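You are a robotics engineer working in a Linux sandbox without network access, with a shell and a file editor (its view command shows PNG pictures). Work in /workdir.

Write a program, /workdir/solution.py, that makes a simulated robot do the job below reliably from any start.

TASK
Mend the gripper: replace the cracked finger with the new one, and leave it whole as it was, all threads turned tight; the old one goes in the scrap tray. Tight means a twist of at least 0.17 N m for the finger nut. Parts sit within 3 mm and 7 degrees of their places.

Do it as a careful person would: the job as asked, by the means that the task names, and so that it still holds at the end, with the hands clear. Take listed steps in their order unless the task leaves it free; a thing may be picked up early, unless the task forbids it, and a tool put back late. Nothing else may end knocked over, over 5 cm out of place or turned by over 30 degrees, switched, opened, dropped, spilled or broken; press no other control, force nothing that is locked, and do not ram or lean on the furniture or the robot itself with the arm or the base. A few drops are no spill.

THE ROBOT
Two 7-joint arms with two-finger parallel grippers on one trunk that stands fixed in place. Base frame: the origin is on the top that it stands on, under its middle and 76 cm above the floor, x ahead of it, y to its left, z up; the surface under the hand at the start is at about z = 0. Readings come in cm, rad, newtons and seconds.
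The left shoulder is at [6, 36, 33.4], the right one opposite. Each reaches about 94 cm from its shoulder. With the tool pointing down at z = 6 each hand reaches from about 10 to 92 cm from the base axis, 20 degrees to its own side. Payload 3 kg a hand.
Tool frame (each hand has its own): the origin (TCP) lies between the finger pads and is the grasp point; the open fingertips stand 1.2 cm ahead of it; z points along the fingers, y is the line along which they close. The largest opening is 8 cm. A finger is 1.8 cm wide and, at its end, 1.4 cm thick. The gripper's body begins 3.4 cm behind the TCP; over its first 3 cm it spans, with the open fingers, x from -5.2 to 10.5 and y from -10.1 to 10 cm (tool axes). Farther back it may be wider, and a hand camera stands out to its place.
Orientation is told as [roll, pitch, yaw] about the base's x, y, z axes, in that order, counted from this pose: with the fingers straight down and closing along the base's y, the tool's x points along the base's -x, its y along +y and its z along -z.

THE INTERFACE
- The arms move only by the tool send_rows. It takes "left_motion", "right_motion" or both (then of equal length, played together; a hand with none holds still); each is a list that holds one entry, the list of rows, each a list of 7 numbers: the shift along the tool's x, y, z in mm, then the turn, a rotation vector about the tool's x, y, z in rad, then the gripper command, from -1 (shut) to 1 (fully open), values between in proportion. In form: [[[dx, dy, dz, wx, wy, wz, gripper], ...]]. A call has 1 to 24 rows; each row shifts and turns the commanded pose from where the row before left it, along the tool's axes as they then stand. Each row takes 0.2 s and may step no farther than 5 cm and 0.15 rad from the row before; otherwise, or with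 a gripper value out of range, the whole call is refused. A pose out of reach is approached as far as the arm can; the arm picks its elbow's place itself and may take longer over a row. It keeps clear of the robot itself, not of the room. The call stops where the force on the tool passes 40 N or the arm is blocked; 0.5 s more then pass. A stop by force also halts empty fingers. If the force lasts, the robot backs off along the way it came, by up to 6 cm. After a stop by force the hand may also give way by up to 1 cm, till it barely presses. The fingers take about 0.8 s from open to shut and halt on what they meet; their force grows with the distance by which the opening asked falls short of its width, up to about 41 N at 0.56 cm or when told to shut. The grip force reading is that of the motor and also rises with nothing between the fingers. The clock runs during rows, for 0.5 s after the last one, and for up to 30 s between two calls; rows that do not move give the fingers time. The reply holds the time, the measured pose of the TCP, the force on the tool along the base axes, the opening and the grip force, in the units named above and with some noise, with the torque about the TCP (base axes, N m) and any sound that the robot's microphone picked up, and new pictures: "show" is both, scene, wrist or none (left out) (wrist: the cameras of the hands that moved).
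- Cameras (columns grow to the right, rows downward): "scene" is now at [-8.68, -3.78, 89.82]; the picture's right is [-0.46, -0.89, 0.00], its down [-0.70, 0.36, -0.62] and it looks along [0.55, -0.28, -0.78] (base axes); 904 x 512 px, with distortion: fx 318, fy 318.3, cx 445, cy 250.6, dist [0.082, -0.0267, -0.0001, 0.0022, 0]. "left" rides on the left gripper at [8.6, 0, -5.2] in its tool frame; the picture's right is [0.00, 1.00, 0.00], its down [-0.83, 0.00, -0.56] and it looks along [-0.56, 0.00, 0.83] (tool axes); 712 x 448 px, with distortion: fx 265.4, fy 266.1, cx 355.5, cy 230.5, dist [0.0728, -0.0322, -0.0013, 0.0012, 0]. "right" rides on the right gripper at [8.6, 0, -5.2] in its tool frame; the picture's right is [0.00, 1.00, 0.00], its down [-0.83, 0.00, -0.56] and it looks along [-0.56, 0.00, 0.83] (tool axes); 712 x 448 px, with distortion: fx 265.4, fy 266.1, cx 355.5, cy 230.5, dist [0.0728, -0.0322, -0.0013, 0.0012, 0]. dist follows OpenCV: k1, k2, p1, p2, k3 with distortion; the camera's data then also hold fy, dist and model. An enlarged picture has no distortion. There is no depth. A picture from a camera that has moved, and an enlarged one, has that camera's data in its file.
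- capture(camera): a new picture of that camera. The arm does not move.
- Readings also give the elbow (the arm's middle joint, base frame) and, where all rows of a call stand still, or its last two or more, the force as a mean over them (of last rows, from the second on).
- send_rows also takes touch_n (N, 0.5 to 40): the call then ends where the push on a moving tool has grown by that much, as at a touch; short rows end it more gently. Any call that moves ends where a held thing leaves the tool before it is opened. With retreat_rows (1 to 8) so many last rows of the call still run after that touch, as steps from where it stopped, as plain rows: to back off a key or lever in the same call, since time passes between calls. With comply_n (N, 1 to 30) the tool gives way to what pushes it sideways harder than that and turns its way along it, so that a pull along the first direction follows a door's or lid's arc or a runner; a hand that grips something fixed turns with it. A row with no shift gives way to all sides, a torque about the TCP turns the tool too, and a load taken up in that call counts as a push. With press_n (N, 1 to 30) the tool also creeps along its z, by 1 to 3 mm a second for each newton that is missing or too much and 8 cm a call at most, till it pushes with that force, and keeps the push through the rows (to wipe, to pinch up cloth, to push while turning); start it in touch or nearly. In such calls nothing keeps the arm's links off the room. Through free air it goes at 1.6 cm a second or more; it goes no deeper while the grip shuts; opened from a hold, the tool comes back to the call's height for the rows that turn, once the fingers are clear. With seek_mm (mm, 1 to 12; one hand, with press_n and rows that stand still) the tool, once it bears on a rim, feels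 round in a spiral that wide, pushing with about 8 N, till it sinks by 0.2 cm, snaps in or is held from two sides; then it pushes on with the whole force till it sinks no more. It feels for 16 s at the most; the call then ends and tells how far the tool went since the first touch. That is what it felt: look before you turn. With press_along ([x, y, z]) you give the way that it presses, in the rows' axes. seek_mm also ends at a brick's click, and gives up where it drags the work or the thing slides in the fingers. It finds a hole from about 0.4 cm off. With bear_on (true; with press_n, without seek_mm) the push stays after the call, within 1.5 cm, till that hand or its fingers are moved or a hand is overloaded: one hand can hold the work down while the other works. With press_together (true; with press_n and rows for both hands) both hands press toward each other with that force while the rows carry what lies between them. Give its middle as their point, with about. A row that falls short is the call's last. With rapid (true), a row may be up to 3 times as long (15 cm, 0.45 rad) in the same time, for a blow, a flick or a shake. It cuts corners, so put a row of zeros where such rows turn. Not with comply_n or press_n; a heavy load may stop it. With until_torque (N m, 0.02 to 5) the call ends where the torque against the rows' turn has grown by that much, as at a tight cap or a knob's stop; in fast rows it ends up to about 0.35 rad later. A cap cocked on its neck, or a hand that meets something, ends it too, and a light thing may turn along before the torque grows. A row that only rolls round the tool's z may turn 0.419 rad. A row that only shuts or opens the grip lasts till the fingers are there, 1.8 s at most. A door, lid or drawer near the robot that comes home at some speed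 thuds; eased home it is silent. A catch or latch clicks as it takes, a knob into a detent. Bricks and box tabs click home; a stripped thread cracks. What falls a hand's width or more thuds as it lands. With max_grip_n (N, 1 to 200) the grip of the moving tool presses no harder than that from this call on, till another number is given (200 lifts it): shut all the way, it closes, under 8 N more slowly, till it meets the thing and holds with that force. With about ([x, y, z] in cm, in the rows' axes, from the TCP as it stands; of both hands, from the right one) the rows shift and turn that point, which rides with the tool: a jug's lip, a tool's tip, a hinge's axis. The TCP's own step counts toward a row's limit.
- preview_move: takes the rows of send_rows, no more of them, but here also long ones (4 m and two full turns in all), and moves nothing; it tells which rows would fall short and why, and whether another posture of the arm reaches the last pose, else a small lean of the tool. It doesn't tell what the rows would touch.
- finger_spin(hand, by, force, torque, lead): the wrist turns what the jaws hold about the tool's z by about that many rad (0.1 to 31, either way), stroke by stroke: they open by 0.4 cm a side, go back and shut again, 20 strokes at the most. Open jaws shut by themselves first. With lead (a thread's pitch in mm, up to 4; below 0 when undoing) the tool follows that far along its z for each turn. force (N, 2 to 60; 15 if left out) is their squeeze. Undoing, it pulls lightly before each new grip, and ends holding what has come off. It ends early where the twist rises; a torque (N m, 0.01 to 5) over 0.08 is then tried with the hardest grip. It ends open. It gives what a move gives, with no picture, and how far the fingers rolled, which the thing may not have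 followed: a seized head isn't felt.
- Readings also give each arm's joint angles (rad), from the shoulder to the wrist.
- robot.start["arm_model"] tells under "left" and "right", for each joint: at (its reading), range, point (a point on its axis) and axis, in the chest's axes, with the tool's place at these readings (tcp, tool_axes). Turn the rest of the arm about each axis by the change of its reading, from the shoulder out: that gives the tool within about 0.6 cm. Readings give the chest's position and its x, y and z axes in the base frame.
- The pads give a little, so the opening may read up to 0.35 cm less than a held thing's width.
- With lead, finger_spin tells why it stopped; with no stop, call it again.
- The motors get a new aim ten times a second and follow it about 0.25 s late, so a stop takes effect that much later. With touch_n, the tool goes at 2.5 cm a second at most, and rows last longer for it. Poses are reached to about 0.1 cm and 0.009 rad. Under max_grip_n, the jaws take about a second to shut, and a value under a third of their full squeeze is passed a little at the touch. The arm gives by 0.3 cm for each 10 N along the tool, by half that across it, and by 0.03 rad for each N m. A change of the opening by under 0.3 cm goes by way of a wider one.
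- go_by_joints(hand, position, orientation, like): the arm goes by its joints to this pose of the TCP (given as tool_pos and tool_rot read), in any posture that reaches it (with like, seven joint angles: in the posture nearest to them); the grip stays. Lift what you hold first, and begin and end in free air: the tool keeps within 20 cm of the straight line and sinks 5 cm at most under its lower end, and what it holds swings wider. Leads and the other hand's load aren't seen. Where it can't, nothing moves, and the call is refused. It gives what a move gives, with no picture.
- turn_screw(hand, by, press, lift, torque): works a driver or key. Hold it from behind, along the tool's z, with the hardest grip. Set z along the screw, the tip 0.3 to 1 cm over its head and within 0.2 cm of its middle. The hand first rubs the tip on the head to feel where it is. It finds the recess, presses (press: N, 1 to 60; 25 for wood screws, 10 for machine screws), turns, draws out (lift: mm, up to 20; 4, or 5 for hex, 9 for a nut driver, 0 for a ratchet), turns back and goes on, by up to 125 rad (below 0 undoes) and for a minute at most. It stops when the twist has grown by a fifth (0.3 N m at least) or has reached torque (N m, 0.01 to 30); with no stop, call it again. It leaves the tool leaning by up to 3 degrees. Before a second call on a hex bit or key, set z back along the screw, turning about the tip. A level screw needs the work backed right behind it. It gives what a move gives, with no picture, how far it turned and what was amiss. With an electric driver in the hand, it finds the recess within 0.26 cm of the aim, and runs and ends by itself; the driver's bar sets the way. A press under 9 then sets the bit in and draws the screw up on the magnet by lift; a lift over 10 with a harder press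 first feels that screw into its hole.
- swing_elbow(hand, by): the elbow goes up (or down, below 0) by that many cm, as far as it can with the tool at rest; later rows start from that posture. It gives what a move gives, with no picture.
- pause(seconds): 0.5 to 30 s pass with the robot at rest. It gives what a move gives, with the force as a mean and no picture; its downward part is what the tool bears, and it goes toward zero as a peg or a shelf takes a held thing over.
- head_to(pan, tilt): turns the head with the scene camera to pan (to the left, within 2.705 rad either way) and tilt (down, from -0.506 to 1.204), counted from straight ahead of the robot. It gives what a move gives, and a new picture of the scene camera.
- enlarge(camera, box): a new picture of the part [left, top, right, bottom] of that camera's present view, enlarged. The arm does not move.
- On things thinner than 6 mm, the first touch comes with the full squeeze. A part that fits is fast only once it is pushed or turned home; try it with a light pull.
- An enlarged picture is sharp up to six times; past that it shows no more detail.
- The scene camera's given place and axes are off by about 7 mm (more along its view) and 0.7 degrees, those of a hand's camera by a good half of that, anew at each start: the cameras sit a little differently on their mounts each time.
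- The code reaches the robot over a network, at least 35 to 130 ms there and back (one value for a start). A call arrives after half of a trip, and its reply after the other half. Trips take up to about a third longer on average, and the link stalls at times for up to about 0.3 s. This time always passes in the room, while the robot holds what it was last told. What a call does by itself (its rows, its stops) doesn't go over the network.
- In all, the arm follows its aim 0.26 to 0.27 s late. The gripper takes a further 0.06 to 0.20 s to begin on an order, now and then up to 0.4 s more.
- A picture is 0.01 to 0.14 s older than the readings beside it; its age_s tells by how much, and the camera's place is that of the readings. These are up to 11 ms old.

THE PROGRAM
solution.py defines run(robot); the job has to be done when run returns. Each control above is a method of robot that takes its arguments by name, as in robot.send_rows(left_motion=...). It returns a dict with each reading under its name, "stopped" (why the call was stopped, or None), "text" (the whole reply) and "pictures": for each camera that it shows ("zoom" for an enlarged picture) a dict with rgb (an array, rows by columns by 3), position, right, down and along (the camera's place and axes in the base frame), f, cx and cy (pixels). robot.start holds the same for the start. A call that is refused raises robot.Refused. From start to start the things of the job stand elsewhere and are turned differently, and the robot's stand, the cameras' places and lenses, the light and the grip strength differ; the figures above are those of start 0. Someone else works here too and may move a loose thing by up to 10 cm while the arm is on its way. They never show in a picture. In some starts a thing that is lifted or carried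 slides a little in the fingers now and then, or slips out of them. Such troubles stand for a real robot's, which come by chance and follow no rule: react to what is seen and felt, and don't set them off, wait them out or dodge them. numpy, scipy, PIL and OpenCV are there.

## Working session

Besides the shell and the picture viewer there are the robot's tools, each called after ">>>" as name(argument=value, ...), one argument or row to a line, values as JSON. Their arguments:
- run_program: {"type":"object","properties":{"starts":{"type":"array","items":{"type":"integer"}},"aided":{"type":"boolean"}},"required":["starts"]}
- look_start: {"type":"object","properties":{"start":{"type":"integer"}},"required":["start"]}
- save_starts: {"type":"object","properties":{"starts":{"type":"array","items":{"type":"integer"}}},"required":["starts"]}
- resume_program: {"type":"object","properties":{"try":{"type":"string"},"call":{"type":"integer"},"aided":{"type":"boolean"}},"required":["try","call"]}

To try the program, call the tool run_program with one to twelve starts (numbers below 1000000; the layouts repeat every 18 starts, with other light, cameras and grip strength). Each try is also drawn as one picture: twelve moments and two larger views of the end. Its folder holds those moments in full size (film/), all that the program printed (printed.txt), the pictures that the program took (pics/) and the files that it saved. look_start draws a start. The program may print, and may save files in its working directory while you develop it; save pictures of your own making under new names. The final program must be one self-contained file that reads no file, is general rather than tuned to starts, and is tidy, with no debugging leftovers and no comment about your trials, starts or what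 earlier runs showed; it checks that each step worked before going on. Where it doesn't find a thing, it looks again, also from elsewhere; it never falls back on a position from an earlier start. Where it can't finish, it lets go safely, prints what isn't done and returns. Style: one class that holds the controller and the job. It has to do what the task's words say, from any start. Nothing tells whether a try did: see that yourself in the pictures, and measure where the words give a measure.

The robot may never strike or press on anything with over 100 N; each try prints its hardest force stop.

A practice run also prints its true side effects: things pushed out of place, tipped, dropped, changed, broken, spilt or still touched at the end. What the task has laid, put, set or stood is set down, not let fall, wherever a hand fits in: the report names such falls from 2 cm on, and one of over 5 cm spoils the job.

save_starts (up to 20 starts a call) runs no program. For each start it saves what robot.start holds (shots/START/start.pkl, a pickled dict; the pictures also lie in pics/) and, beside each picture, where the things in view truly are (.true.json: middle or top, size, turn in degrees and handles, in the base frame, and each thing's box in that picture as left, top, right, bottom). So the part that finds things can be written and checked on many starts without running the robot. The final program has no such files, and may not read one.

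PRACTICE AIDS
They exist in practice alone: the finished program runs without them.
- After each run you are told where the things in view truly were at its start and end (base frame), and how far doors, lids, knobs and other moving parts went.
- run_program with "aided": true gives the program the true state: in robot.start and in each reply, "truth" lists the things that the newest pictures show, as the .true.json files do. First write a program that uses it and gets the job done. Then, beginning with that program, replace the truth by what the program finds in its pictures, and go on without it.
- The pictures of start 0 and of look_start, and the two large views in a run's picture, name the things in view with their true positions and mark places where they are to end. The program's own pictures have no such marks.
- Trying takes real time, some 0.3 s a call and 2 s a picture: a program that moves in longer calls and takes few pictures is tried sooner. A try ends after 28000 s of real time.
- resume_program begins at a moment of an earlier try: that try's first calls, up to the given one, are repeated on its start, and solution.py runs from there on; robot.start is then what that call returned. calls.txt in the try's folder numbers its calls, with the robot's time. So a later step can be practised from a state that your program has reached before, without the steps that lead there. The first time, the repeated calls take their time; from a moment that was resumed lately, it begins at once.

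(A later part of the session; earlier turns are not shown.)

```bash
cd /workdir && sed -n 420,900p dev/sol.py
```

```text
            if not any(kind is NUT for kind in on):
                low = (0, BAR_SEAT, NUT_SEAT)[len(on)]
                stud = lathe((0.29, low), (0.29, STUD_TOP - 0.1), (0.21, STUD_TOP), sides=12)
                found.append((stud + (side * STUD_X, y, 0), "steel"))
        return found

    def solids(self, without=()):
        """Everything whose place is known, apart from what the hand holds."""
        if self.gripper is None:
            return []
        found = placed(self.gripper, HOUSING + self.studs(1))
        for part in self.parts:
            if part.state in ("mounted", "loose") and not any(part is other for other in without):
                found += placed(part.pose, part.kind.solids)
        return found

    def walls(self, without=(), aloft=False, sunk=0.0):
        """The obstacles as bounding planes, each drawn down to the table. Aloft, all low things count as one slab."""
        shapes = [corners for corners, _ in self.solids(without)] + self.keep_out
        if self.gripper is not None:
            shapes.append(box(-200, 200, -200, 200, -1, self.level() + (6.8 if aloft else 0)))
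        shapes = [np.vstack([corners - (0, 0, sunk), corners * (1, 1, 0) - (0, 0, 20)]) for corners in shapes]
        return [(corners.min(0) - 2, corners.max(0) + 2, planes_of(corners)) for corners in shapes]

    @staticmethod
    def jaws(opening):
        return [((shape + (0, opening / 2, 0)) * (1, side, 1), None) for shape in (PAD, KNUCKLE) for side in (1, -1)]

    def hand_points(self, opening=None):
        """Points on the hand and its load, each with the extra room it needs."""
        jaws = np.vstack([skin(corners, 0.5) for corners, _ in self.jaws(opening or self.opening)])
        if self.held and not opening:
            jaws = np.vstack([jaws] + [apply(self.held.hold, skin(c, 0.6)) for c, _ in self.held.kind.solids])
        return np.vstack([jaws, HAND_BODY]), np.r_[np.zeros(len(jaws)), np.full(len(HAND_BODY), 0.4)]

    @staticmethod
    def room(pose, points, walls):
        """How far the points stay from the walls, up to 2 cm."""
        places, least = apply(pose, points[0]), 2.0
        for low, high, planes in walls:
            near = ((places > low) & (places < high)).all(1)
            if near.any():
                least = min(least, ((places[near] @ planes[:, :3].T + planes[:, 3]).max(1) - points[1][near]).min())
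        return least

    def above(self, pose, height, room=1.0, opening=None):
        """The pose raised by that height at least, and till the hand is that far over everything."""
        walls, points = self.walls(aloft=True), self.hand_points(opening)
        while self.room(raised(pose, height - room + 1), points, walls) < 1:
            height += 0.5
        return raised(pose, height)

    def strain(self, pose, opening, walls):
        """What speaks against putting the hand at a pose from above: 0 for nothing, infinite where it cannot go."""
        lean = np.arccos(np.clip(-pose[2, 2], -1, 1))
        if lean > 1.2:
            return np.inf
        points = self.hand_points(opening)
        if self.room(pose, points, walls) < 0.08:
            return np.inf
        spare = min(self.posture(pose)[1], self.posture(raised(pose, 6))[1])
        if spare < 0.1:
            return np.inf
        body = self.room(pose, (HAND_BODY, np.zeros(len(HAND_BODY))), walls)
        return lean + 1.5 * max(0, 0.5 - spare) + 0.5 * max(0, 1.6 - body)

    # ------------------------------------------------------------ pictures

    @staticmethod
    def camera_pose(picture):
        pose = np.eye(4)
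        left, _, right = np.linalg.svd(np.transpose([picture["right"], picture["down"], picture["along"]]))
        pose[:3, :3], pose[:3, 3] = left @ right, picture["position"]
        return pose

    def picture(self, points=None, margin=10):
        """An enlarged picture of the points, or the hand camera's whole view."""
        self.move(still=2)
        size = np.array(self.lens["rgb"].shape[1::-1])
        low, high = np.zeros(2), size
        if points is not None:
            seen = apply(inv(self.tool() @ self.mount @ self.mount_error), points)
            rays = np.clip(seen[:, :2] / np.maximum(seen[:, 2:], 1), -1.3, 1.3)
            square, (k1, k2) = (rays ** 2).sum(1, keepdims=True), self.lens["dist"][:2]
            pixels = rays * (1 + k1 * square + k2 * square ** 2) * self.lens["f"] + (self.lens["cx"], self.lens["cy"])
            low = np.clip(pixels.min(0) - margin, 0, size - 40)
            high = np.clip(pixels.max(0) + margin, low + 40, size)
        reply = self.robot.enlarge(camera="right", box=[int(v) for v in (*low, *high)])
        self.note_truth(reply)  #D
        self.mount = inv(self.tool()) @ self.camera_pose(reply["pictures"]["zoom"])
        return self.view_of(reply["pictures"]["zoom"])

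    def view_of(self, picture):
        """A picture with its camera, the solids of the jaws, and how well each pixel fits each part's colour."""
        rgb = np.asarray(picture["rgb"], np.float32)
        soft = cv2.GaussianBlur(rgb, (0, 0), 1.0) + 10
        red, blue = np.log(soft[..., 0] / soft[..., 1]), np.log(soft[..., 2] / soft[..., 1])
        if self.white is None:
            grey = (abs(red) < 0.15) & (abs(blue) < 0.15) & (soft[..., 1] > 80)
            self.white = np.median(red[grey]), np.median(blue[grey])
        red, blue = red - self.white[0], blue - self.white[1]
        colours = {"blue": ramp(blue - red, 0.3, 0.55), "red": ramp(red - abs(blue), 0.14, 0.3),
                   "brass": ramp(-blue, 0.15, 0.33) * ramp(red / np.maximum(-blue, 0.1), 0.46, 0.36),
                   "beige": ramp(red - blue - self.board_warmth, 0.06, 0.11) * ramp(np.maximum(red, -1.4 * blue), 0.55, 0.4),
                   "grey": ramp(np.hypot(red, blue), 0.2, 0.1)}
        nominal = self.camera_pose(picture)
        tool = nominal @ inv(self.mount)
        return Record(rgb=rgb, colours=colours, warmth=red - blue, f=picture["f"],
                      centre=np.array([picture["cx"], picture["cy"]]), nominal=nominal, camera=nominal @ self.mount_error,
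                      tool=tool, jaws=placed(tool, self.jaws(self.opening)),
                      load=placed(tool @ self.held.hold, self.held.kind.solids) if self.held else [])

    @staticmethod
    def project(view, points):
        seen = (points - view.camera[:3, 3]) @ view.camera[:3, :3]
        return seen[..., :2] / np.maximum(seen[..., 2:], 0.5) * view.f + view.centre

    @staticmethod
    def rays(view, pixels):
        """Directions through the pixels, scaled to a depth of one."""
        return np.c_[(pixels - view.centre) / view.f, np.ones(len(pixels))] @ view.camera[:3, :3].T

    def sample(self, view, image, points):
        pixels = self.project(view, points).astype(np.float32)
        return cv2.remap(image.astype(np.float32), pixels[..., 0], pixels[..., 1], cv2.INTER_LINEAR)

    @staticmethod
    def meets(origin, rays, planes, depth):
        """Which rays enter a solid before that depth."""
        slope = rays @ planes[:, :3].T
        reach = -(planes[:, :3] @ origin + planes[:, 3] + 0.01) / np.where(slope == 0, 1e-9, slope)
        enter, leave = np.where(slope < 0, reach, 0).max(1), np.where(slope >= 0, reach, np.inf).min(1)
        return (enter < leave) & (enter < depth)

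    def edges(self, view, pixels, normals, colour, reach):
        """Seeks, along each normal, the edge where the colour ends. Gives its place and whether there is one."""
        offsets = np.arange(-reach - 4, reach + 4.01, 0.5)
        lines = (pixels[:, None] + offsets[:, None] * normals[:, None]).astype(np.float32)

        def along(image):
            return cv2.remap(image.astype(np.float32), lines[..., 0], lines[..., 1], cv2.INTER_LINEAR,
                             borderMode=cv2.BORDER_REPLICATE)

        rgb = along(view.rgb)
        slope = norm(gaussian_filter1d(rgb, 2.0, axis=1, order=1), axis=2)
        if colour == "steel":
            ends = 0.6 + 0.4 * (rgb[:, :-16].sum(2) < rgb[:, 16:].sum(2))
        else:
            fits = along(view.colours[colour])
            ends = np.clip(fits[:, :-16] - fits[:, 16:], 0, 1)
        before, here, after = slope[:, 7:-9], slope[:, 8:-8], slope[:, 9:-7]
        peak = (here >= before) & (here > after)
        best = (np.sqrt(here) * ends * peak * (1 - 0.5 * (offsets[8:-8] / reach) ** 2)).argmax(1)
        at = np.arange(len(pixels)), best
        offset = offsets[best + 8] + 0.25 * (before - after)[at] / np.minimum((before - 2 * here + after)[at], -1e-6)
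        return pixels + normals * offset[:, None], (ends[at] > 0.4) & peak[at] & (here[at] > 2)

    def outline(self, view, solids, others, reach):
        """Pairs points on the visible outline of the solids with edges in the picture."""
        everything = solids + others + view.jaws + view.load
        planes = [planes_of(corners) for corners, _ in everything]
        eye, size, rows = view.camera[:3, 3], np.array(view.rgb.shape[1::-1]), [np.zeros((0, 9))]
        for k, (corners, colour) in enumerate(solids):
            if colour is None:
                continue
            flat = self.project(view, corners)
            start = cv2.convexHull(flat.astype(np.float32), returnPoints=False)[:, 0]
            end = np.roll(start, -1)
            lengths = norm(flat[end] - flat[start], axis=1)
            marks = np.r_[0, np.cumsum(lengths)]
            way = np.arange(2.5, min(marks[-1], 5000), 5)
            side = np.searchsorted(marks, way) - 1
            i, j, share = start[side], end[side], (way - marks[side]) / lengths[side]
            points = corners[i] + (corners[j] - corners[i]) * share[:, None]
            pixels, depth = self.project(view, points), (points - eye) @ view.camera[:3, 2]
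            normals = (flat[j] - flat[i])[:, ::-1] * (1, -1) / lengths[side, None]
            normals *= np.sign(((pixels - flat.mean(0)) * normals).sum(1))[:, None]
            free = (pixels > 3).all(1) & (pixels < size - 4).all(1)
            outside, inside = self.rays(view, pixels + 3 * normals), self.rays(view, pixels - 3 * normals)
            for m, (_, other) in enumerate(everything):
                if m != k and free.any():
                    free &= ~self.meets(eye, outside, planes[m], np.inf if other == colour else depth - 0.3)
                    free &= ~self.meets(eye, inside, planes[m], depth - 0.3)
            if free.any():
                found, valid = self.edges(view, pixels[free], normals[free], colour, reach)
                base = sum(len(earlier) for earlier, _ in solids[:k])
                rows.append(np.c_[i[free] + base, j[free] + base, share[free], found, normals[free], valid,
                                  np.full(len(valid), k)])
        rows = np.vstack(rows)
        return Record(i=rows[:, 0].astype(int), j=rows[:, 1].astype(int), share=rows[:, 2:3], found=rows[:, 3:5],
                      normals=rows[:, 5:7], valid=rows[:, 7] > 0, solid=rows[:, 8].astype(int))

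    def misfit(self, view, solids, pairs):
        corners = corners_of(solids)
        points = corners[pairs.i] + (corners[pairs.j] - corners[pairs.i]) * pairs.share
        return ((self.project(view, points) - pairs.found) * pairs.normals).sum(1)

    def solve(self, views, pairs, model, x, spread, scale):
        def residuals(x):
            errors = np.concatenate([self.misfit(v, model(x, v), p)[p.valid] for v, p in zip(views, pairs)])
            return np.r_[np.sign(errors) * scale * np.sqrt(np.log1p((errors / scale) ** 2)), x / spread]

        return least_squares(residuals, x, x_scale=np.minimum(spread, 1), max_nfev=12).x

    def fit(self, views, model, spread, others=(), reaches=(25, 12, 6, 4), x=None):
        """The parameters, expected within their spread of zero, that lay model(x, view) on the pictures' edges."""
        spread = np.array(spread, float)
        x = np.zeros(len(spread)) if x is None else x
        for reach in reaches:
            pairs = [self.outline(view, model(x, view), list(others), reach) for view in views]
            x = self.solve(views, pairs, model, x, spread, max(0.7, reach / 6))
        return x

    def support(self, views, solids, others):
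        """The share of the solids' visible outline that the pictures bear out."""
        good = total = 0
        for view in views:
            pairs = self.outline(view, solids, others, 5)
            slack = max(2.0, 0.05 * view.f / norm(corners_of(solids).mean(0) - view.camera[:3, 3]))
            good += (pairs.valid & (abs(self.misfit(view, solids, pairs)) < slack)).sum()
            total += len(pairs.valid)
        return good / max(total, 25)

    def paint(self, view, solids, shape, colour=None):
        """Where the solids show that colour, or without one where they show at all."""
        mask = np.zeros(shape, np.uint8)
        depths = [(corners - view.camera[:3, 3]) @ view.camera[:3, 2] for corners, _ in solids]
        for k in np.argsort([-depth.mean() for depth in depths]):
            if depths[k].min() > 0.5:
                hull = cv2.convexHull((self.project(view, solids[k][0]) * 16).astype(np.int32))
                cv2.fillConvexPoly(mask, hull, int(colour is None or solids[k][1] == colour), shift=4)
        return mask > 0

    def cutout(self, view, part, middle):
        """A small copy of the picture round a point: where it has the part's colour, and where the part could show."""
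        colour, eye = part.kind.colour, view.camera[:3, 3]
        scale = 32 * max(1, (middle - eye) @ view.camera[:3, 2]) / (size_of(part.kind) * view.f)
        offset = 48 - self.project(view, middle) * scale
        cut = Record(camera=view.camera, f=view.f * scale, centre=view.centre * scale + offset)
        shrink = np.c_[np.eye(2) * scale, offset]
        hiding = [(corners, other) for corners, other in self.solids([part]) + view.jaws + view.load
                  if other == colour or (corners[:, 2].max() > middle[2] + 1
                                         and norm(corners.mean(0) - eye) < norm(middle - eye))]
        cut.open = ((cv2.warpAffine(np.ones(view.rgb.shape[:2], np.uint8), shrink, (96, 96)) > 0)
                    & (cv2.dilate(self.paint(cut, hiding, (96, 96)).astype(np.uint8), np.ones((3, 3))) == 0))
        seen = (cv2.warpAffine(view.colours[colour], shrink, (96, 96)) > 0.5) & cut.open
        _, labels = cv2.connectedComponents(cv2.morphologyEx(seen.astype(np.uint8), cv2.MORPH_OPEN, np.ones((3, 3))))
        cut.seen = np.isin(labels, labels[30:66, 30:66]) & (labels > 0)
        return cut

    def likeness(self, cut, part, pose):
        """How well the part at that pose covers what shows of its colour (0 to 1), and its drawn shape."""
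        drawn = self.paint(cut, placed(pose, part.kind.solids), (96, 96), part.kind.colour)
        shown = drawn & cut.open
        return (shown & cut.seen).sum() / max((shown | cut.seen).sum(), 0.5 * drawn.sum(), 1), shown

    # ------------------------------------------------------------ finding things

    @staticmethod
    def resting(kind, rest, at, yaw):
        """The pose of a part that lies with the direction rest downward, its middle over the point at."""
        down = np.array(rest) / norm(rest)
        axis = np.cross(down, (0, 0, -1)) if abs(down[2]) < 0.999 else np.array([0, 1.0, 0])
        pose = frame(yaw=yaw) @ nudge((0, 0, 0), axis / norm(axis) * np.arccos(-down[2]))
        middle, bottom = apply(pose, kind.middle), apply(pose, corners_of(kind.solids))[:, 2].min()
        return shifted(pose, (at[0] - middle[0], at[1] - middle[1], at[2] - bottom))

    def patches(self, view, part):
        """Patches of a part's colour that nothing known explains: the ray through each, and its area at depth one."""
        colour = part.kind.colour
        known = [solid for solid in self.solids([part]) if solid[1] == colour] + view.jaws + view.load
        known = cv2.dilate(self.paint(view, known, view.rgb.shape[:2]).astype(np.uint8), np.ones((7, 7)))
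        mask = ((view.colours[colour] > 0.5) & (known == 0)).astype(np.uint8)
        _, _, stats, centres = cv2.connectedComponentsWithStats(cv2.morphologyEx(mask, cv2.MORPH_OPEN, np.ones((3, 3))))
        return [(ray, area / view.f ** 2) for ray, area in zip(self.rays(view, centres[1:]), stats[1:, cv2.CC_STAT_AREA])
                if area > 40]

    def sightings(self, views, part):
        """Points on or near the board at which both pictures show a patch of the part's colour and size."""
        eyes, size, found = [view.camera[:3, 3] for view in views], size_of(part.kind), []
        for pair in product(*(self.patches(view, part) for view in views)):
            point, gap = crossing(eyes, [ray for ray, _ in pair])
            areas = [area * ((point - eye) @ view.camera[:3, 2] / size) ** 2 for (_, area), eye, view in zip(pair, eyes, views)]
            top = self.gripper[2, 3] + 8 if norm(point[:2] - self.gripper[:2, 3]) < 13 else self.level() + 6
            if (gap < 0.3 * size and -2 < point[2] < top and 0.2 < min(areas) and max(areas) < 4
                    and cv2.pointPolygonTest(self.board, tuple(point[:2]), True) > -25):
                found.append(point)
        return found

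    def guesses(self, views, part, middle, turns=()):
        """For each way the part can lie, the pose that covers its colour round a point best, as (likeness, pose).

        The poses are then tilted by steps of the given sizes, for a part that leans on something.
        """
        kind, cuts = part.kind, [self.cutout(view, part, middle) for view in views]
        if min(cut.seen.sum() for cut in cuts) < 30:
            return []

        def centre(masks):
            rays = [self.rays(cut, np.argwhere(mask).mean(0)[None, ::-1])[0] for cut, mask in zip(cuts, masks)]
            return crossing([cut.camera[:3, 3] for cut in cuts], rays)[0]

        def centred(pose):
            pose = shifted(pose, target - apply(pose, kind.middle))
            shown = [self.likeness(cut, part, pose)[1] for cut in cuts]
            if all(mask.any() for mask in shown):
                pose = shifted(pose, target - centre(shown))
            return np.mean([self.likeness(cut, part, pose)[0] for cut in cuts]), pose

        target, found = centre([cut.seen for cut in cuts]), []
        for rest in kind.rests:
            best = max((centred(self.resting(kind, rest, middle, yaw)) for yaw in np.arange(24) * np.pi / 12), key=first)
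            for turn in turns:
                for axis in np.vstack([np.eye(3)[::-1], -np.eye(3)[::-1]]):
                    tried = centred(nudge((0, 0, 0), axis * turn) @ best[1])
                    if tried[0] > best[0] + 0.015 * (axis[2] == 0):
                        best = tried
            found.append(best)
        return sorted(found, key=first, reverse=True)

    def refine(self, views, part, pose):
        """Fits a loose part to the edges in the pictures. With only one of them, its height and tilt stay."""
        pivot, others = frame(apply(pose, part.kind.middle)), self.solids([part])
        freedom = 0.5 if len(views) > 1 else 0.02
        x = self.fit(views, lambda x, _: placed(adjusted(pose, pivot, x), part.kind.solids),
                     [1, 1, freedom, freedom / 8, freedom / 8, 0.3], others)
        pose = adjusted(pose, pivot, x)
        support = self.support(views, placed(pose, part.kind.solids), others)
        self.log("   refine", part.name, self.pp(pose), "mid", apply(pose, part.kind.middle).round(2), "tilt", round(np.degrees(np.arccos(pose[2, 2]))), "moved", x.round(2), "support", round(support, 2))  #D
        self.draw(views[0], placed(pose, part.kind.solids), f"refine{support:.2f}")  #D
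        return support, pose

    def looking(self, target, yaw, lean, distance, across=(0, 0)):
        """The tool pose that shows a point from that distance, off the picture's middle by across."""
        pose = frame(yaw=yaw, pitch=lean) @ FINGERS_DOWN
        camera, ray = pose @ self.mount, np.r_[across, 1]
        return shifted(pose, target - camera[:3, 3] - camera[:3, :3] @ ray / norm(ray) * distance)

    def look_down(self, x, y, height):
        """Holds the camera high over a point, or as near to it as the arm reaches, looking straight down."""
        target = np.array([x, y, 0.0])
        for inward, yaw in product(np.arange(12) * 0.05, self.rearward + [self.azimuth(target)]):
            pose = self.looking(target + inward * (self.shoulder - target) * (1, 1, 0), yaw,
                                np.arcsin(-self.mount[0, 2]), height)
            if self.posture(pose)[1] > 0.15:
                break
        self.travel(self.above(pose, 0))

    def close_views(self, part, pose):
        """Two pictures of a loose part from different sides."""
        target, views, walls = apply(pose, part.kind.middle), [], self.walls(aloft=True)
        blocks = [planes_of(corners) for corners, _ in self.solids([part])]
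        corners, points, yaw = apply(pose, corners_of(part.kind.solids)), self.hand_points(), self.angles(self.aim)[0]
        options = []
        for heading in np.linspace(*self.yaw_range(target), 12):
            for lean, distance in ((0.15, 20), (0.3, 26), (0.5, 24), (0, 30), (0.6, 32)):
                tool = self.looking(target, heading, lean, distance, (0, -0.1))
                eye = (tool @ self.mount)[:3, 3]
                if self.room(tool, points, walls) > 1 and self.posture(tool)[1] > 0.15:
                    hidden = np.any([self.meets(eye, corners - eye, planes, 0.97) for planes in blocks], 0).mean()
                    options.append((4 * hidden + distance / 20 + lean + 0.1 * abs(heading - yaw),
                                    (eye - target) / distance, tool))
        for _ in range(2):
            if options:
                _, sight, tool = min(options, key=first)
                options = [option for option in options if norm(option[1] - sight) > 0.5]
                self.travel(tool)
                views.append(self.picture(corners, 30))
        return views

    def search(self, part):
        """Looks for a loose part from above, first round where it was last, then all over the board and beside it."""
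        last = self.gripper[:3, 3] if part.pose is None else part.pose[:3, 3]
        spots = [last + self.gripper[:3, :3] @ (x, y, 0) for x, y in ((0, -8), (10, 2), (-10, 0), (0, 10))]
        spots += [apply(self.gripper, (x, y, 0)) for x, y in ((18, 8), (28, -6), (12, -18), (-8, -18), (-24, -6), (-10, 8))]
        part.state, views, doubtful = "lost", [], []
        for x, y, _ in spots:
            self.look_down(x, y, 42)
            view = self.picture(box(x - 26, x + 26, y - 26, y + 26, 0, 0))
            leads = []
            for pair in ([view, other] for other in views[::-1] if norm(other.camera[:3, 3] - view.camera[:3, 3]) > 8):
                for point in self.sightings(pair, part):
                    if all(norm(point - lead[2]) > 2 for lead in leads + doubtful):
                        leads += [(*guess, point, pair) for guess in self.guesses(pair, part, point)[:1] if guess[0] > 0.5]
            views.append(view)
            self.log("  search", part.name, [(round(l[0], 2), l[2].round(1)) for l in leads])  #D
            for _, pose, point, pair in sorted(leads, key=first, reverse=True)[:3]:
                doubtful.append((*self.confirm(part, pose, pair), point))
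                if doubtful[-1][0] > 0.7:
                    return self.found(part, doubtful[-1][1])
        certainty, pose, _ = max(doubtful, key=first, default=(0, None, None))
        if certainty < 0.55:
            raise RuntimeError(f"the {part.name} is nowhere to be seen")
        self.found(part, pose)

    def confirm(self, part, pose, far_views):
        """Takes a close look at what seems to be the part. Gives how sure it is (0 to 1), and its pose."""
        views, best = (self.close_views(part, pose) + far_views)[:2], (0, pose)
        middle = apply(pose, part.kind.middle)
        guesses = self.guesses(views, part, middle)[:2] + self.guesses(views, part, middle, (0.4, 0.25, 0.15, 0.08))[:3]
        self.log("   guesses", [round(g[0], 2) for g in guesses])  #D
        for guess in [guess for likeness, guess in guesses if likeness > 0.5]:
            support, pose = self.refine(views, part, guess)
            if apply(pose, corners_of(part.kind.solids))[:, 2].min() > self.level() - BOARD_THICKNESS - 0.6:
                best = max(best, ((support + min(self.shows(view, part, pose) for view in views)) / 2, pose), key=first)
        self.log("   confirm", part.name, round(best[0], 2))  #D
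        return best

    def found(self, part, pose):
        """Notes where a part is: back on its studs, or loose."""
        part.state, part.pose = "loose", pose
        if part is self.tray:
            part.pose = frame((*apply(pose, TRAY.middle)[:2], self.level()), yaw_of(pose))
            return
        for turn in part.kind.turns:
            off = inv(self.gripper @ part.seat) @ pose @ turn
            if (norm(off[:2, 3]) < 0.3 and off[2, 2] > 0.99 and abs(yaw_of(off)) < 0.2
                    and -0.3 < off[2, 3] < 0.3 + THREAD_LENGTH * (part.kind is NUT)):
                part.state, part.pose = "mounted", raised(self.gripper @ part.seat, max(0, off[2, 3]) * (part.kind is NUT))
        self.log("  FOUND", part.name, part.state, apply(pose, part.kind.middle).round(2), self.pp(pose))  #D

    def shows(self, view, part, pose):
        """How well a picture's colours bear out that the part is at that pose (0 to 1)."""
        likeness = self.likeness(self.cutout(view, part, apply(pose, part.kind.middle)), part, pose)[0]
        self.log("   shows", part.name, round(likeness, 2))  #D
        return likeness

    def review(self):
        """Looks whether the loose things are still where they were, and finds those that are not."""
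        if all(part.state != "lost" for part in self.parts):
            self.look_down(*self.board.mean(0), 46)
            view = self.picture(np.c_[self.board, np.zeros(4)], 25)
            for part in [p for p in self.parts if p.state == "loose"]:
                if self.shows(view, part, part.pose) < (0.62 if part is self.tray else 0.4):
                    part.state = "lost"
        for part in self.parts:
            if part.state == "lost":
                self.search(part)

    def place_gripper(self, pose):
        for part in self.parts:
            if part.state == "mounted":
                part.pose = pose @ (part.seat if part.pose is None else inv(self.gripper) @ part.pose)
        self.gripper = pose

    def spot_gripper(self, view):
        """The level pose at which the colours of the mounted parts fit a picture from above best."""
        cell, eye = 0.4, view.camera[:3, 3]
        grid = np.stack(np.meshgrid(*[np.arange(-100, 101) * cell] * 2, [0]), -1)[:, :, 0] + eye * (1, 1, 0)
        height = BOARD_THICKNESS + GRIPPER_HEIGHT if self.gripper is None else self.gripper[2, 3]
        marks = {}
        for part in self.parts:
            for mark in apply(part.seat, part.kind.marks) if part.state == "mounted" else ():
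                colour = part.kind.colour
                image = 1 - view.colours["blue"] if colour == "beige" else view.colours[colour]
                layer = cv2.blur(self.sample(view, image, grid + (0, 0, height + mark[2])), (3, 3))
                marks.setdefault(colour, []).append((mark * (1, 1, 0), layer))
        best = (0, None)
        yaws = np.arange(120) * np.pi / 60 if self.gripper is None else yaw_of(self.gripper) + np.linspace(-1, 1, 41)
        for yaw in yaws:
            score = np.prod([np.mean([np.roll(layer, -(apply(frame(yaw=yaw), mark)[1::-1] / cell).round().astype(int), (0, 1))
                                      for mark, layer in group], 0) for group in marks.values()], 0)
            score = cv2.GaussianBlur(score, (0, 0), 1)
            if score.max() > best[0]:
                best = score.max(), frame(grid[np.unravel_index(score.argmax(), score.shape)] + (0, 0, height), yaw)
        self.log("  spot_gripper", round(best[0], 2), best[1] is not None and self.pp(best[1]))  #D
        return best[1] if best[0] > 0.12 else None

    def assembly(self, pose):
        """The mounted parts on a gripper at that pose. The cracked finger stands out too little to be fitted."""
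        return [(corners, None if part is self.old else colour) for part in self.parts if part.state == "mounted"
                for corners, colour in placed(pose @ part.seat, part.kind.solids)]

    def find_gripper(self):
        """Looks over the right arm's side of the table, from several places if need be. Gives the wide picture."""
        for out, aside in ((47, 8), (45, 28), (42, -10), (30, 10), (60, 14)):
            self.look_down(self.shoulder[0] + out, self.shoulder[1] + aside, 52)
            wide = self.picture()
            guess = self.spot_gripper(wide)
            if guess is None:
                continue
```

```bash
cd /workdir && sed -n 900,1200p dev/sol.py
```

```text
                continue
            view = self.picture(corners_of(self.assembly(guess)), 20)
            x = self.fit([view], lambda x, _: self.assembly(guess @ frame(x[:3], x[3])), [2, 2, 0.3, 0.2])
            pose = guess @ frame(x[:3], x[3])
            support = self.support([view], self.assembly(pose), [])
            self.log("  gripper", self.pp(pose), round(support, 2)); self.draw(view, self.assembly(pose), "gripper")  #D
            if support > 0.4:
                self.place_gripper(pose)
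                return wide
        raise RuntimeError("the gripper is nowhere to be seen")

    def find_board(self, view):
        """Outlines the even grey patch round the gripper, and the leaflet that leans back behind it."""
        cell, ground = 0.5, raised(self.gripper, -GRIPPER_HEIGHT)
        plan = np.stack(np.meshgrid(*[np.arange(-90, 91) * cell] * 2, [0]), -1)[:, :, 0]
        grid, distance = apply(ground, plan), norm(plan, axis=2)
        grey, light = self.sample(view, view.colours["grey"], grid) > 0.5, self.sample(view, view.rgb[..., 1], grid)
        light /= np.median(light[grey & (distance > 8) & (distance < 14)])

        def areas(mask):
            return cv2.connectedComponents(cv2.morphologyEx(mask.astype(np.uint8), cv2.MORPH_OPEN, np.ones((5, 5))))[1]

        labels = areas(grey & (light > 0.72))
        patch = np.isin(labels, labels[distance < 10]) & (labels > 0)
        self.board_warmth = np.median(self.sample(view, view.warmth, grid)[patch])
        self.board = cv2.boxPoints(cv2.minAreaRect(grid[patch][:, :2].astype(np.float32)))
        side = np.sign(inv(self.gripper)[1, 3])
        self.rearward = [yaw_of(self.gripper) + side * np.pi / 2]
        behind = plan[..., 1] * side > (plan[patch][:, 1] * side).max() + 1.5
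        labels = areas(grey & (light > 0.45) & behind)
        sizes = np.bincount(labels[labels > 0], minlength=1) * cell ** 2
        foot = plan[labels == sizes.argmax() if sizes.max() > 250 else behind]
        foot = foot[ConvexHull(foot[:, :2]).vertices]
        self.keep_out = [apply(ground, np.vstack([foot + (x * wide, back * side, z) for x in (-1, 1) for wide, back, z
                                                  in ((1, -0.5, 0), (3, 6.5, 27), (3, 50, 27))]))]
        self.log("  board", apply(inv(self.gripper), np.c_[self.board, np.zeros(4)])[:, :2].round(1).tolist(), side, sizes.max(), foot[:, :2].tolist())  #D

    def calibrate(self):
        """Measures how the camera sits on the hand, from views of the gripper that differ in every way."""
        start, middle, views, pairs = self.gripper, apply(self.gripper, (0, 0, 3)), [], []
        for turn, lean, distance, across in ((-1.8, 0.55, 30, (0.55, -0.1)), (-1.8, 0.25, 28, (-0.55, -0.3)),
                                             (-0.3, 0, 22, (0, -0.25)), (1.3, 0, 23, (0.3, -0.35)),
                                             (1.3, 0.7, 30, (-0.3, -0.1)), (2.3, 0.15, 22, (0, -0.25))):
            pose = self.above(self.looking(middle, np.mean(self.yaw_range(middle)) + turn, lean, distance, across), 0, 2)
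            if self.posture(pose)[1] < 0.1:
                continue
            self.travel(pose)
            view = self.picture(corners_of(self.assembly(start)), 18)
            x = self.fit([view], lambda x, _: self.assembly(start @ nudge(x[:3], x[3:])), [1, 1, 1, 0.02, 0.02, 0.05],
                         reaches=(50, 30, 15, 8))
            views.append(view)
            pairs.append(self.outline(view, self.assembly(start @ nudge(x[:3], x[3:])), [], 6))
        mounted = [part for part in self.parts if part.state == "mounted"]

        def poses(x):
            gripper = start @ frame(x[6:9], x[9])
            return [gripper @ part.seat @ nudge((a, b, 0), (0, 0, c)) for part, (a, b, c) in zip(mounted, x[10:].reshape(-1, 3))]

        def model(x, view):
            back = view.camera @ inv(view.nominal @ nudge(x[:3], x[3:6]))
            return [(corners, None if part is self.old else colour) for part, pose in zip(mounted, poses(x))
                    for corners, colour in placed(back @ pose, part.kind.solids)]

        spread = np.r_[[0.5] * 3, [0.02] * 3, 3, 3, 3, 0.3, np.ravel([self.play(part)[[0, 1, 3]] for part in mounted])]
        x = self.solve(views, pairs, model, np.zeros(len(spread)), spread, 3)
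        x = self.fit(views, model, spread, reaches=(6, 4), x=x)
        self.mount_error, self.gripper = nudge(x[:3], x[3:6]), start @ frame(x[6:9], x[9])
        for part, pose in zip(mounted, poses(x)):
            part.pose = pose
        for view in views:
            view.camera = view.nominal @ self.mount_error
        support = self.support(views, model(x, views[0]), [])
        self.log("calibrated", len(views), x[:6].round(4), self.pp(self.gripper), round(support, 2), x[10:].round(2))  #D
        if len(views) < 4 or support < 0.45:
            self.mount_error = np.eye(4)
            raise RuntimeError("the pictures of the gripper do not agree")

    @staticmethod
    def play(part):
        """How far a mounted part may sit off its seat: along x, y and z, and turned."""
        return np.array([0.004, 0.004, 0.02, 1e-4] if part.kind is NUT else [0.03, 0.03, 0.02, 0.01])

    def inspect(self, side=1, fresh=None):
        """Measures one side of the gripper from three directions, and makes sure that the part fresh is on it."""
        middle = apply(self.gripper, (side * STUD_X, 0, 0))
        yaws = np.mean(self.yaw_range(middle)) + np.array([-2.1, 0, 2.1])
        if self.angles(self.aim)[0] > yaws[1]:
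            yaws = yaws[::-1]
        self.travel(frame(middle + (0, 0, 11.5), yaws[0]) @ FINGERS_DOWN, 8)
        views = []
        for yaw in yaws:
            self.roll(self.angles(self.aim)[0] - yaw)
            views.append(self.picture(apply(self.gripper, box(3.2, 8.6, -3.6, 3.6, 0, 5.9) * (side, 1, 1)), 6))
        shown = [p for p in self.parts if p.state == "mounted" and p.seat[0, 3] * side > 0]
        pivot, studs = self.gripper @ frame((side * STUD_X, 0, 0)), placed(self.gripper, self.studs(side))

        def poses(x):
            change = pivot @ frame(x[:3], x[3]) @ inv(pivot)
            return change, [change @ self.gripper @ raised(part.seat, (inv(self.gripper) @ part.pose)[2, 3] - part.seat[2, 3])
                            @ nudge(own[:3], (0, 0, own[3])) for part, own in zip(shown, x[4:].reshape(-1, 4))]

        def model(x, _):
            change, found = poses(x)
            return placed(change, studs) + [s for part, pose in zip(shown, found) for s in placed(pose, part.kind.solids)]

        others = [s for p in self.parts if p.state in ("mounted", "loose") and not any(p is q for q in shown)
                  for s in placed(p.pose, p.kind.solids)]
        spread = np.r_[0.3, 0.3, 0.02, 0.02, np.ravel([self.play(p) * ((4, 4, 10, 2) if p is fresh else 1) for p in shown])]
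        x = self.fit(views, model, spread, others, reaches=(20, 12, 6, 4))
        support = self.support(views, model(x, None), others)
        self.log("  inspect", side, x[:4].round(3), "support", round(support, 2), x[4:].round(2))  #D
        self.draw(views[1], model(x, None), "inspect")  #D
        if support < 0.4:
            before = self.gripper
            self.find_gripper()
            if fresh is not None and np.allclose(apply(before, (STUD_X, 0, 0)), apply(self.gripper, (STUD_X, 0, 0)), atol=0.6):
                fresh.state = "lost"
            raise RuntimeError("the gripper does not look as expected")
        change, found = poses(x)
        self.place_gripper(change @ self.gripper)
        for part, pose in zip(shown, found):
            part.pose = pose
        if fresh is not None:
            support = self.support(views, placed(fresh.pose, fresh.kind.solids), self.solids([fresh]))
            self.log("   fresh", fresh.name, self.pp(inv(self.gripper @ fresh.seat) @ fresh.pose), round(support, 2))  #D
            if support < 0.4:
                fresh.state = "lost"
                raise RuntimeError(f"the {fresh.name} is not on its studs")

    def survey(self):
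        """Finds the gripper and the board, and measures the camera."""
        self.find_board(self.find_gripper())
        self.calibrate()

    def measure_hold(self, part):
        """Looks how the part sits in the jaws, where it may have slid."""
        kind = part.kind
        view = self.picture(apply(self.tool() @ part.hold, corners_of(kind.solids)), 22)
        view.load = []
        # A nut mirrors the jaws, so its outline counts for nothing in front of them.
        others, pivot = self.solids() + [(corners, "brass") for corners, _ in view.jaws], frame((0, 0, 0.4))
        spread = [0.1, 0.03, 0.1, 0.004, 0.05, 0.004] if kind is NUT else [0.3, 0.1, 0.3, 0.02, 0.1, 0.03]
        cut = self.cutout(view, part, apply(view.tool @ part.hold, kind.middle))
        # One picture does not tell how far off a nut is, so a nut is taken to slide downward only.
        down, across = -view.tool[2, :3] * (1, 0, 1), [0] if kind is NUT else np.linspace(-0.9, 0.9, 7)
        slides = [adjusted(part.hold, pivot, (*(down * drop + (x, 0, 0)), 0, turn, 0))
                  for x, drop, turn in product(across, np.linspace(-0.3, 1.2, 6), np.linspace(-0.6, 0.6, 9))]
        best = (0, None)
        for guess in (part.hold, max(slides, key=lambda hold: self.likeness(cut, part, view.tool @ hold)[0])):
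            x = self.fit([view], lambda x, _: placed(view.tool @ adjusted(guess, pivot, x), kind.solids), spread, others)
            hold = adjusted(guess, pivot, x)
            support = self.support([view], placed(view.tool @ hold, kind.solids), others)
            self.log("   hold", part.name, self.pp(hold @ part.grasp.pose), "support", round(support, 2), "w", self.now["right_grip_width"])  #D
            if support > best[0] + 0.12:
                best = support, hold
            if support > 0.8:
                break
        if best[0] > 0.4:
            part.hold = best[1]
        self.draw(view, placed(view.tool @ part.hold, kind.solids), "hold")  #D

    # ------------------------------------------------------------ picking and placing

    def seats(self, part):
        """The poses in which a part can be put on its studs."""
        seat = raised(self.gripper @ part.seat, THREAD_LENGTH * (part.kind is NUT))
        return [(0, seat @ turn) for turn in part.kind.turns]

    def free_spots(self, part, downs=((0, 0, -1),), count=24, apart=0):
        """Poses to set a part down in, one of downs downward: near the work, clear of the board's rim and of things."""
        work, spots, size = apply(self.gripper, (STUD_X, 0, 0))[:2], [], 0.85 * size_of(part.kind)
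        shapes = [cv2.convexHull(corners[:, :2].astype(np.float32)) for corners, _ in self.solids([part])]
        for x in np.arange(-36, 36, 2.0):
            for y in np.arange(-24, 24, 2.0):
                at = apply(self.gripper, (x, y, -GRIPPER_HEIGHT))
                rim = cv2.pointPolygonTest(self.board, tuple(at[:2]), True) - size
                gap = min(-cv2.pointPolygonTest(shape, tuple(at[:2]), True) for shape in shapes) - size
                housing = -cv2.pointPolygonTest(shapes[0], tuple(at[:2]), True)
                if rim > 0 and gap > 1 and housing > 6:
                    spots.append((0.02 * norm(at[:2] - work) + 0.08 * max(0, 6 - rim) + 0.1 * max(0, 6 - gap)
                                  + 0.15 * max(0, 12.5 - housing) + (rim < 1 or gap < 2.5), at))
        chosen = []
        for cost, at in sorted(spots, key=first):
            if all(norm(at - other) > apart for _, other in chosen):
                chosen.append((cost, at))
        return [(cost, self.resting(part.kind, down, at, yaw)) for cost, at in chosen[:count]
                for down in downs for yaw in yaw_of(self.gripper) + np.arange(8) * np.pi / 4]

    def tray_spots(self, part):
        return [(0.3 * abs(y) + (k > 0), self.resting(part.kind, rest, apply(self.tray.pose, (0, y, TRAY_FLOOR)), yaw))
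                for k, rest in enumerate(part.kind.rests) for y in (0, -2, 2)
                for yaw in yaw_of(self.tray.pose) + np.arange(4) * np.pi / 2]

    def easiest(self, options, hold, opening, walls, yaw):
        """Of (cost, pose of the part), the one that suits the hand best with this hold, and what it costs."""
        ranked = []
        for cost, pose in options:
            tool = pose @ inv(hold)
            if tool[2, 2] < -0.35:
                ranked.append((cost + 0.08 * abs(self.angles(tool)[0] - yaw), np.arccos(min(1, -tool[2, 2])), pose))
        best = (np.inf, None)
        for cost, lean, pose in sorted(ranked, key=lambda r: r[0] + r[1]):
            if cost + lean >= best[0]:
                break
            best = min(best, (cost + self.strain(pose @ inv(hold), opening, walls), pose), key=first)
        return best

    def plan(self, part, goals, choices):
        """Of the choices, the best grasp that suits both the part as it lies and one of the goals, or None."""
        here, others, there = self.walls(), self.walls([part]), self.walls([part], sunk=0.15)
        poses, yaw = [(0, part.pose @ turn) for turn in part.kind.turns], self.angles(self.aim)[0]
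        best = (np.inf, None, None)
        for grasp in sorted(choices, key=lambda choice: choice.cost):
            if grasp.cost >= best[0]:
                break
            cost, pose = self.easiest(poses if grasp.width else poses[:1], inv(grasp.pose), grasp.opening, here, yaw)
            if cost + grasp.cost < best[0]:
                tool, shut = pose @ grasp.pose, self.hand_points(grasp.width or grasp.opening - 1)
                if self.room(tool, shut, others) > 0.05:
                    cost += self.easiest(goals, inv(grasp.pose), grasp.opening, there, self.angles(tool)[0])[0]
                    best = min(best, (cost + grasp.cost, grasp, pose), key=first)
        if best[1] is not None:
            part.pose = best[2]
            self.log("  plan", part.name, round(best[0], 2), "grasp", self.pp(best[1].pose @ FINGERS_DOWN), best[1].width, "tool", self.pp(part.pose @ best[1].pose @ FINGERS_DOWN))  #D
        return best[1]

    @staticmethod
    def all_grasps(part):
        """A part's own grasps, and rough ones from every side, in which it may turn as the jaws shut."""
        kind, found = part.kind, list(part.kind.grasps)
        points = np.vstack([skin(corners, 0.3) for corners, _ in kind.solids])
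        for site, yaw, lean in product(kind.sites, np.arange(24) * np.pi / 12, (0, *either_way(0.25, 0.45), -0.65, -0.85)):
            at = inv(part.pose) @ frame(apply(part.pose, site), yaw_of(part.pose) + yaw, lean)
            x, y, z = apply(inv(at), points).T
            between = y[(abs(x) < 1.1) & (z > -1)]
            width = np.ptp(between)
            if width < 5:
                found += grasps(at @ frame((0, between.min() + width / 2, 0)), [0], [0], (0.4, 0.8, 1.15), None, width + 1,
                                1 + width + 0.4 * norm(np.subtract(site, kind.middle)))
        return found

    def righting(self, part):
        """A grasp, and goals on the board, that get a part upright or nearer to it; None if there are none."""
        for rest in part.kind.rests:
            if rest[2] == -1 or np.arccos(-rest[2]) < tilt_of(part) - 0.3:
                flat = self.resting(part.kind, rest, (0, 0, 0), 0)[:3, :3]
                tip = part.kind.tip if rest[2] == -1 else 0.25
                tipped = [frame(yaw=k * np.pi / 2, pitch=tip)[:3, :3] @ (0, 0, -1) @ flat for k in range(4)]
                spots = self.free_spots(part, [rest], 12)
                spots += [(cost + 1, pose) for cost, pose in self.free_spots(part, tipped, 6)]
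                grasp = self.plan(part, spots, part.kind.grasps)
                if grasp is not None:
                    return grasp, spots
        return None

    def shifting(self, part):
        """A grasp, and goals in the open, for a part that stays on the same side; goals to right it from come first."""
        start, downs, handy = part.pose, [-part.pose[2, :3]], []
        for cost, pose in self.free_spots(part, downs, 6, apart=5):
            part.pose = pose
            if len(handy) < 8 and self.righting(part):
                handy.append((cost - 5, pose))
        part.pose, spots = start, handy + self.free_spots(part, downs)
        grasp = self.plan(part, spots, self.all_grasps(part))
        return grasp and (grasp, spots)

    def fetch(self, part, goals):
        """Gets a part into the hand so that it can go to one of goals(part), by way of the board if it lies awkwardly.

        A lying nut is stood up first, as its tilt in the jaws is hard to see.
        """
        for attempt in range(7):
            if part.state == "lost":
                self.search(part)
            if part.state == "held":
                return
            if part.kind is not NUT or tilt_of(part) < 0.5 or attempt > 4:
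                grasp = self.plan(part, goals(part), self.all_grasps(part) if part is self.old else part.kind.grasps)
                if grasp is not None:
                    return self.pick(part, grasp)
            detour = self.righting(part) or self.shifting(part)
            if not detour:
                break
            self.pick(part, detour[0])
            self.set_down(part, detour[1])
        raise RuntimeError(f"the hand cannot get at the {part.name}")

    def hold(self, part, grasp):
        part.state, part.grasp, part.hold, part.width = "held", grasp, inv(grasp.pose), self.now["right_grip_width"]
        self.held = part

    def pick(self, part, grasp):
        """Grips a part, after a last look at a loose one, and lifts it gently."""
        self.travel(self.above(part.pose @ grasp.pose, 3, opening=grasp.opening), grasp.opening)
        mounted, part.state = part.state == "mounted", "lost"
        if not mounted:
            support, pose = self.refine([self.picture(apply(part.pose, corners_of(part.kind.solids)), 25)], part, part.pose)
            if support < 0.45:
                raise RuntimeError(f"the {part.name} is no longer where it was")
            part.pose = pose
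        if not self.approach(part.pose @ grasp.pose, tolerance=0.05 if mounted else 0.1):
```

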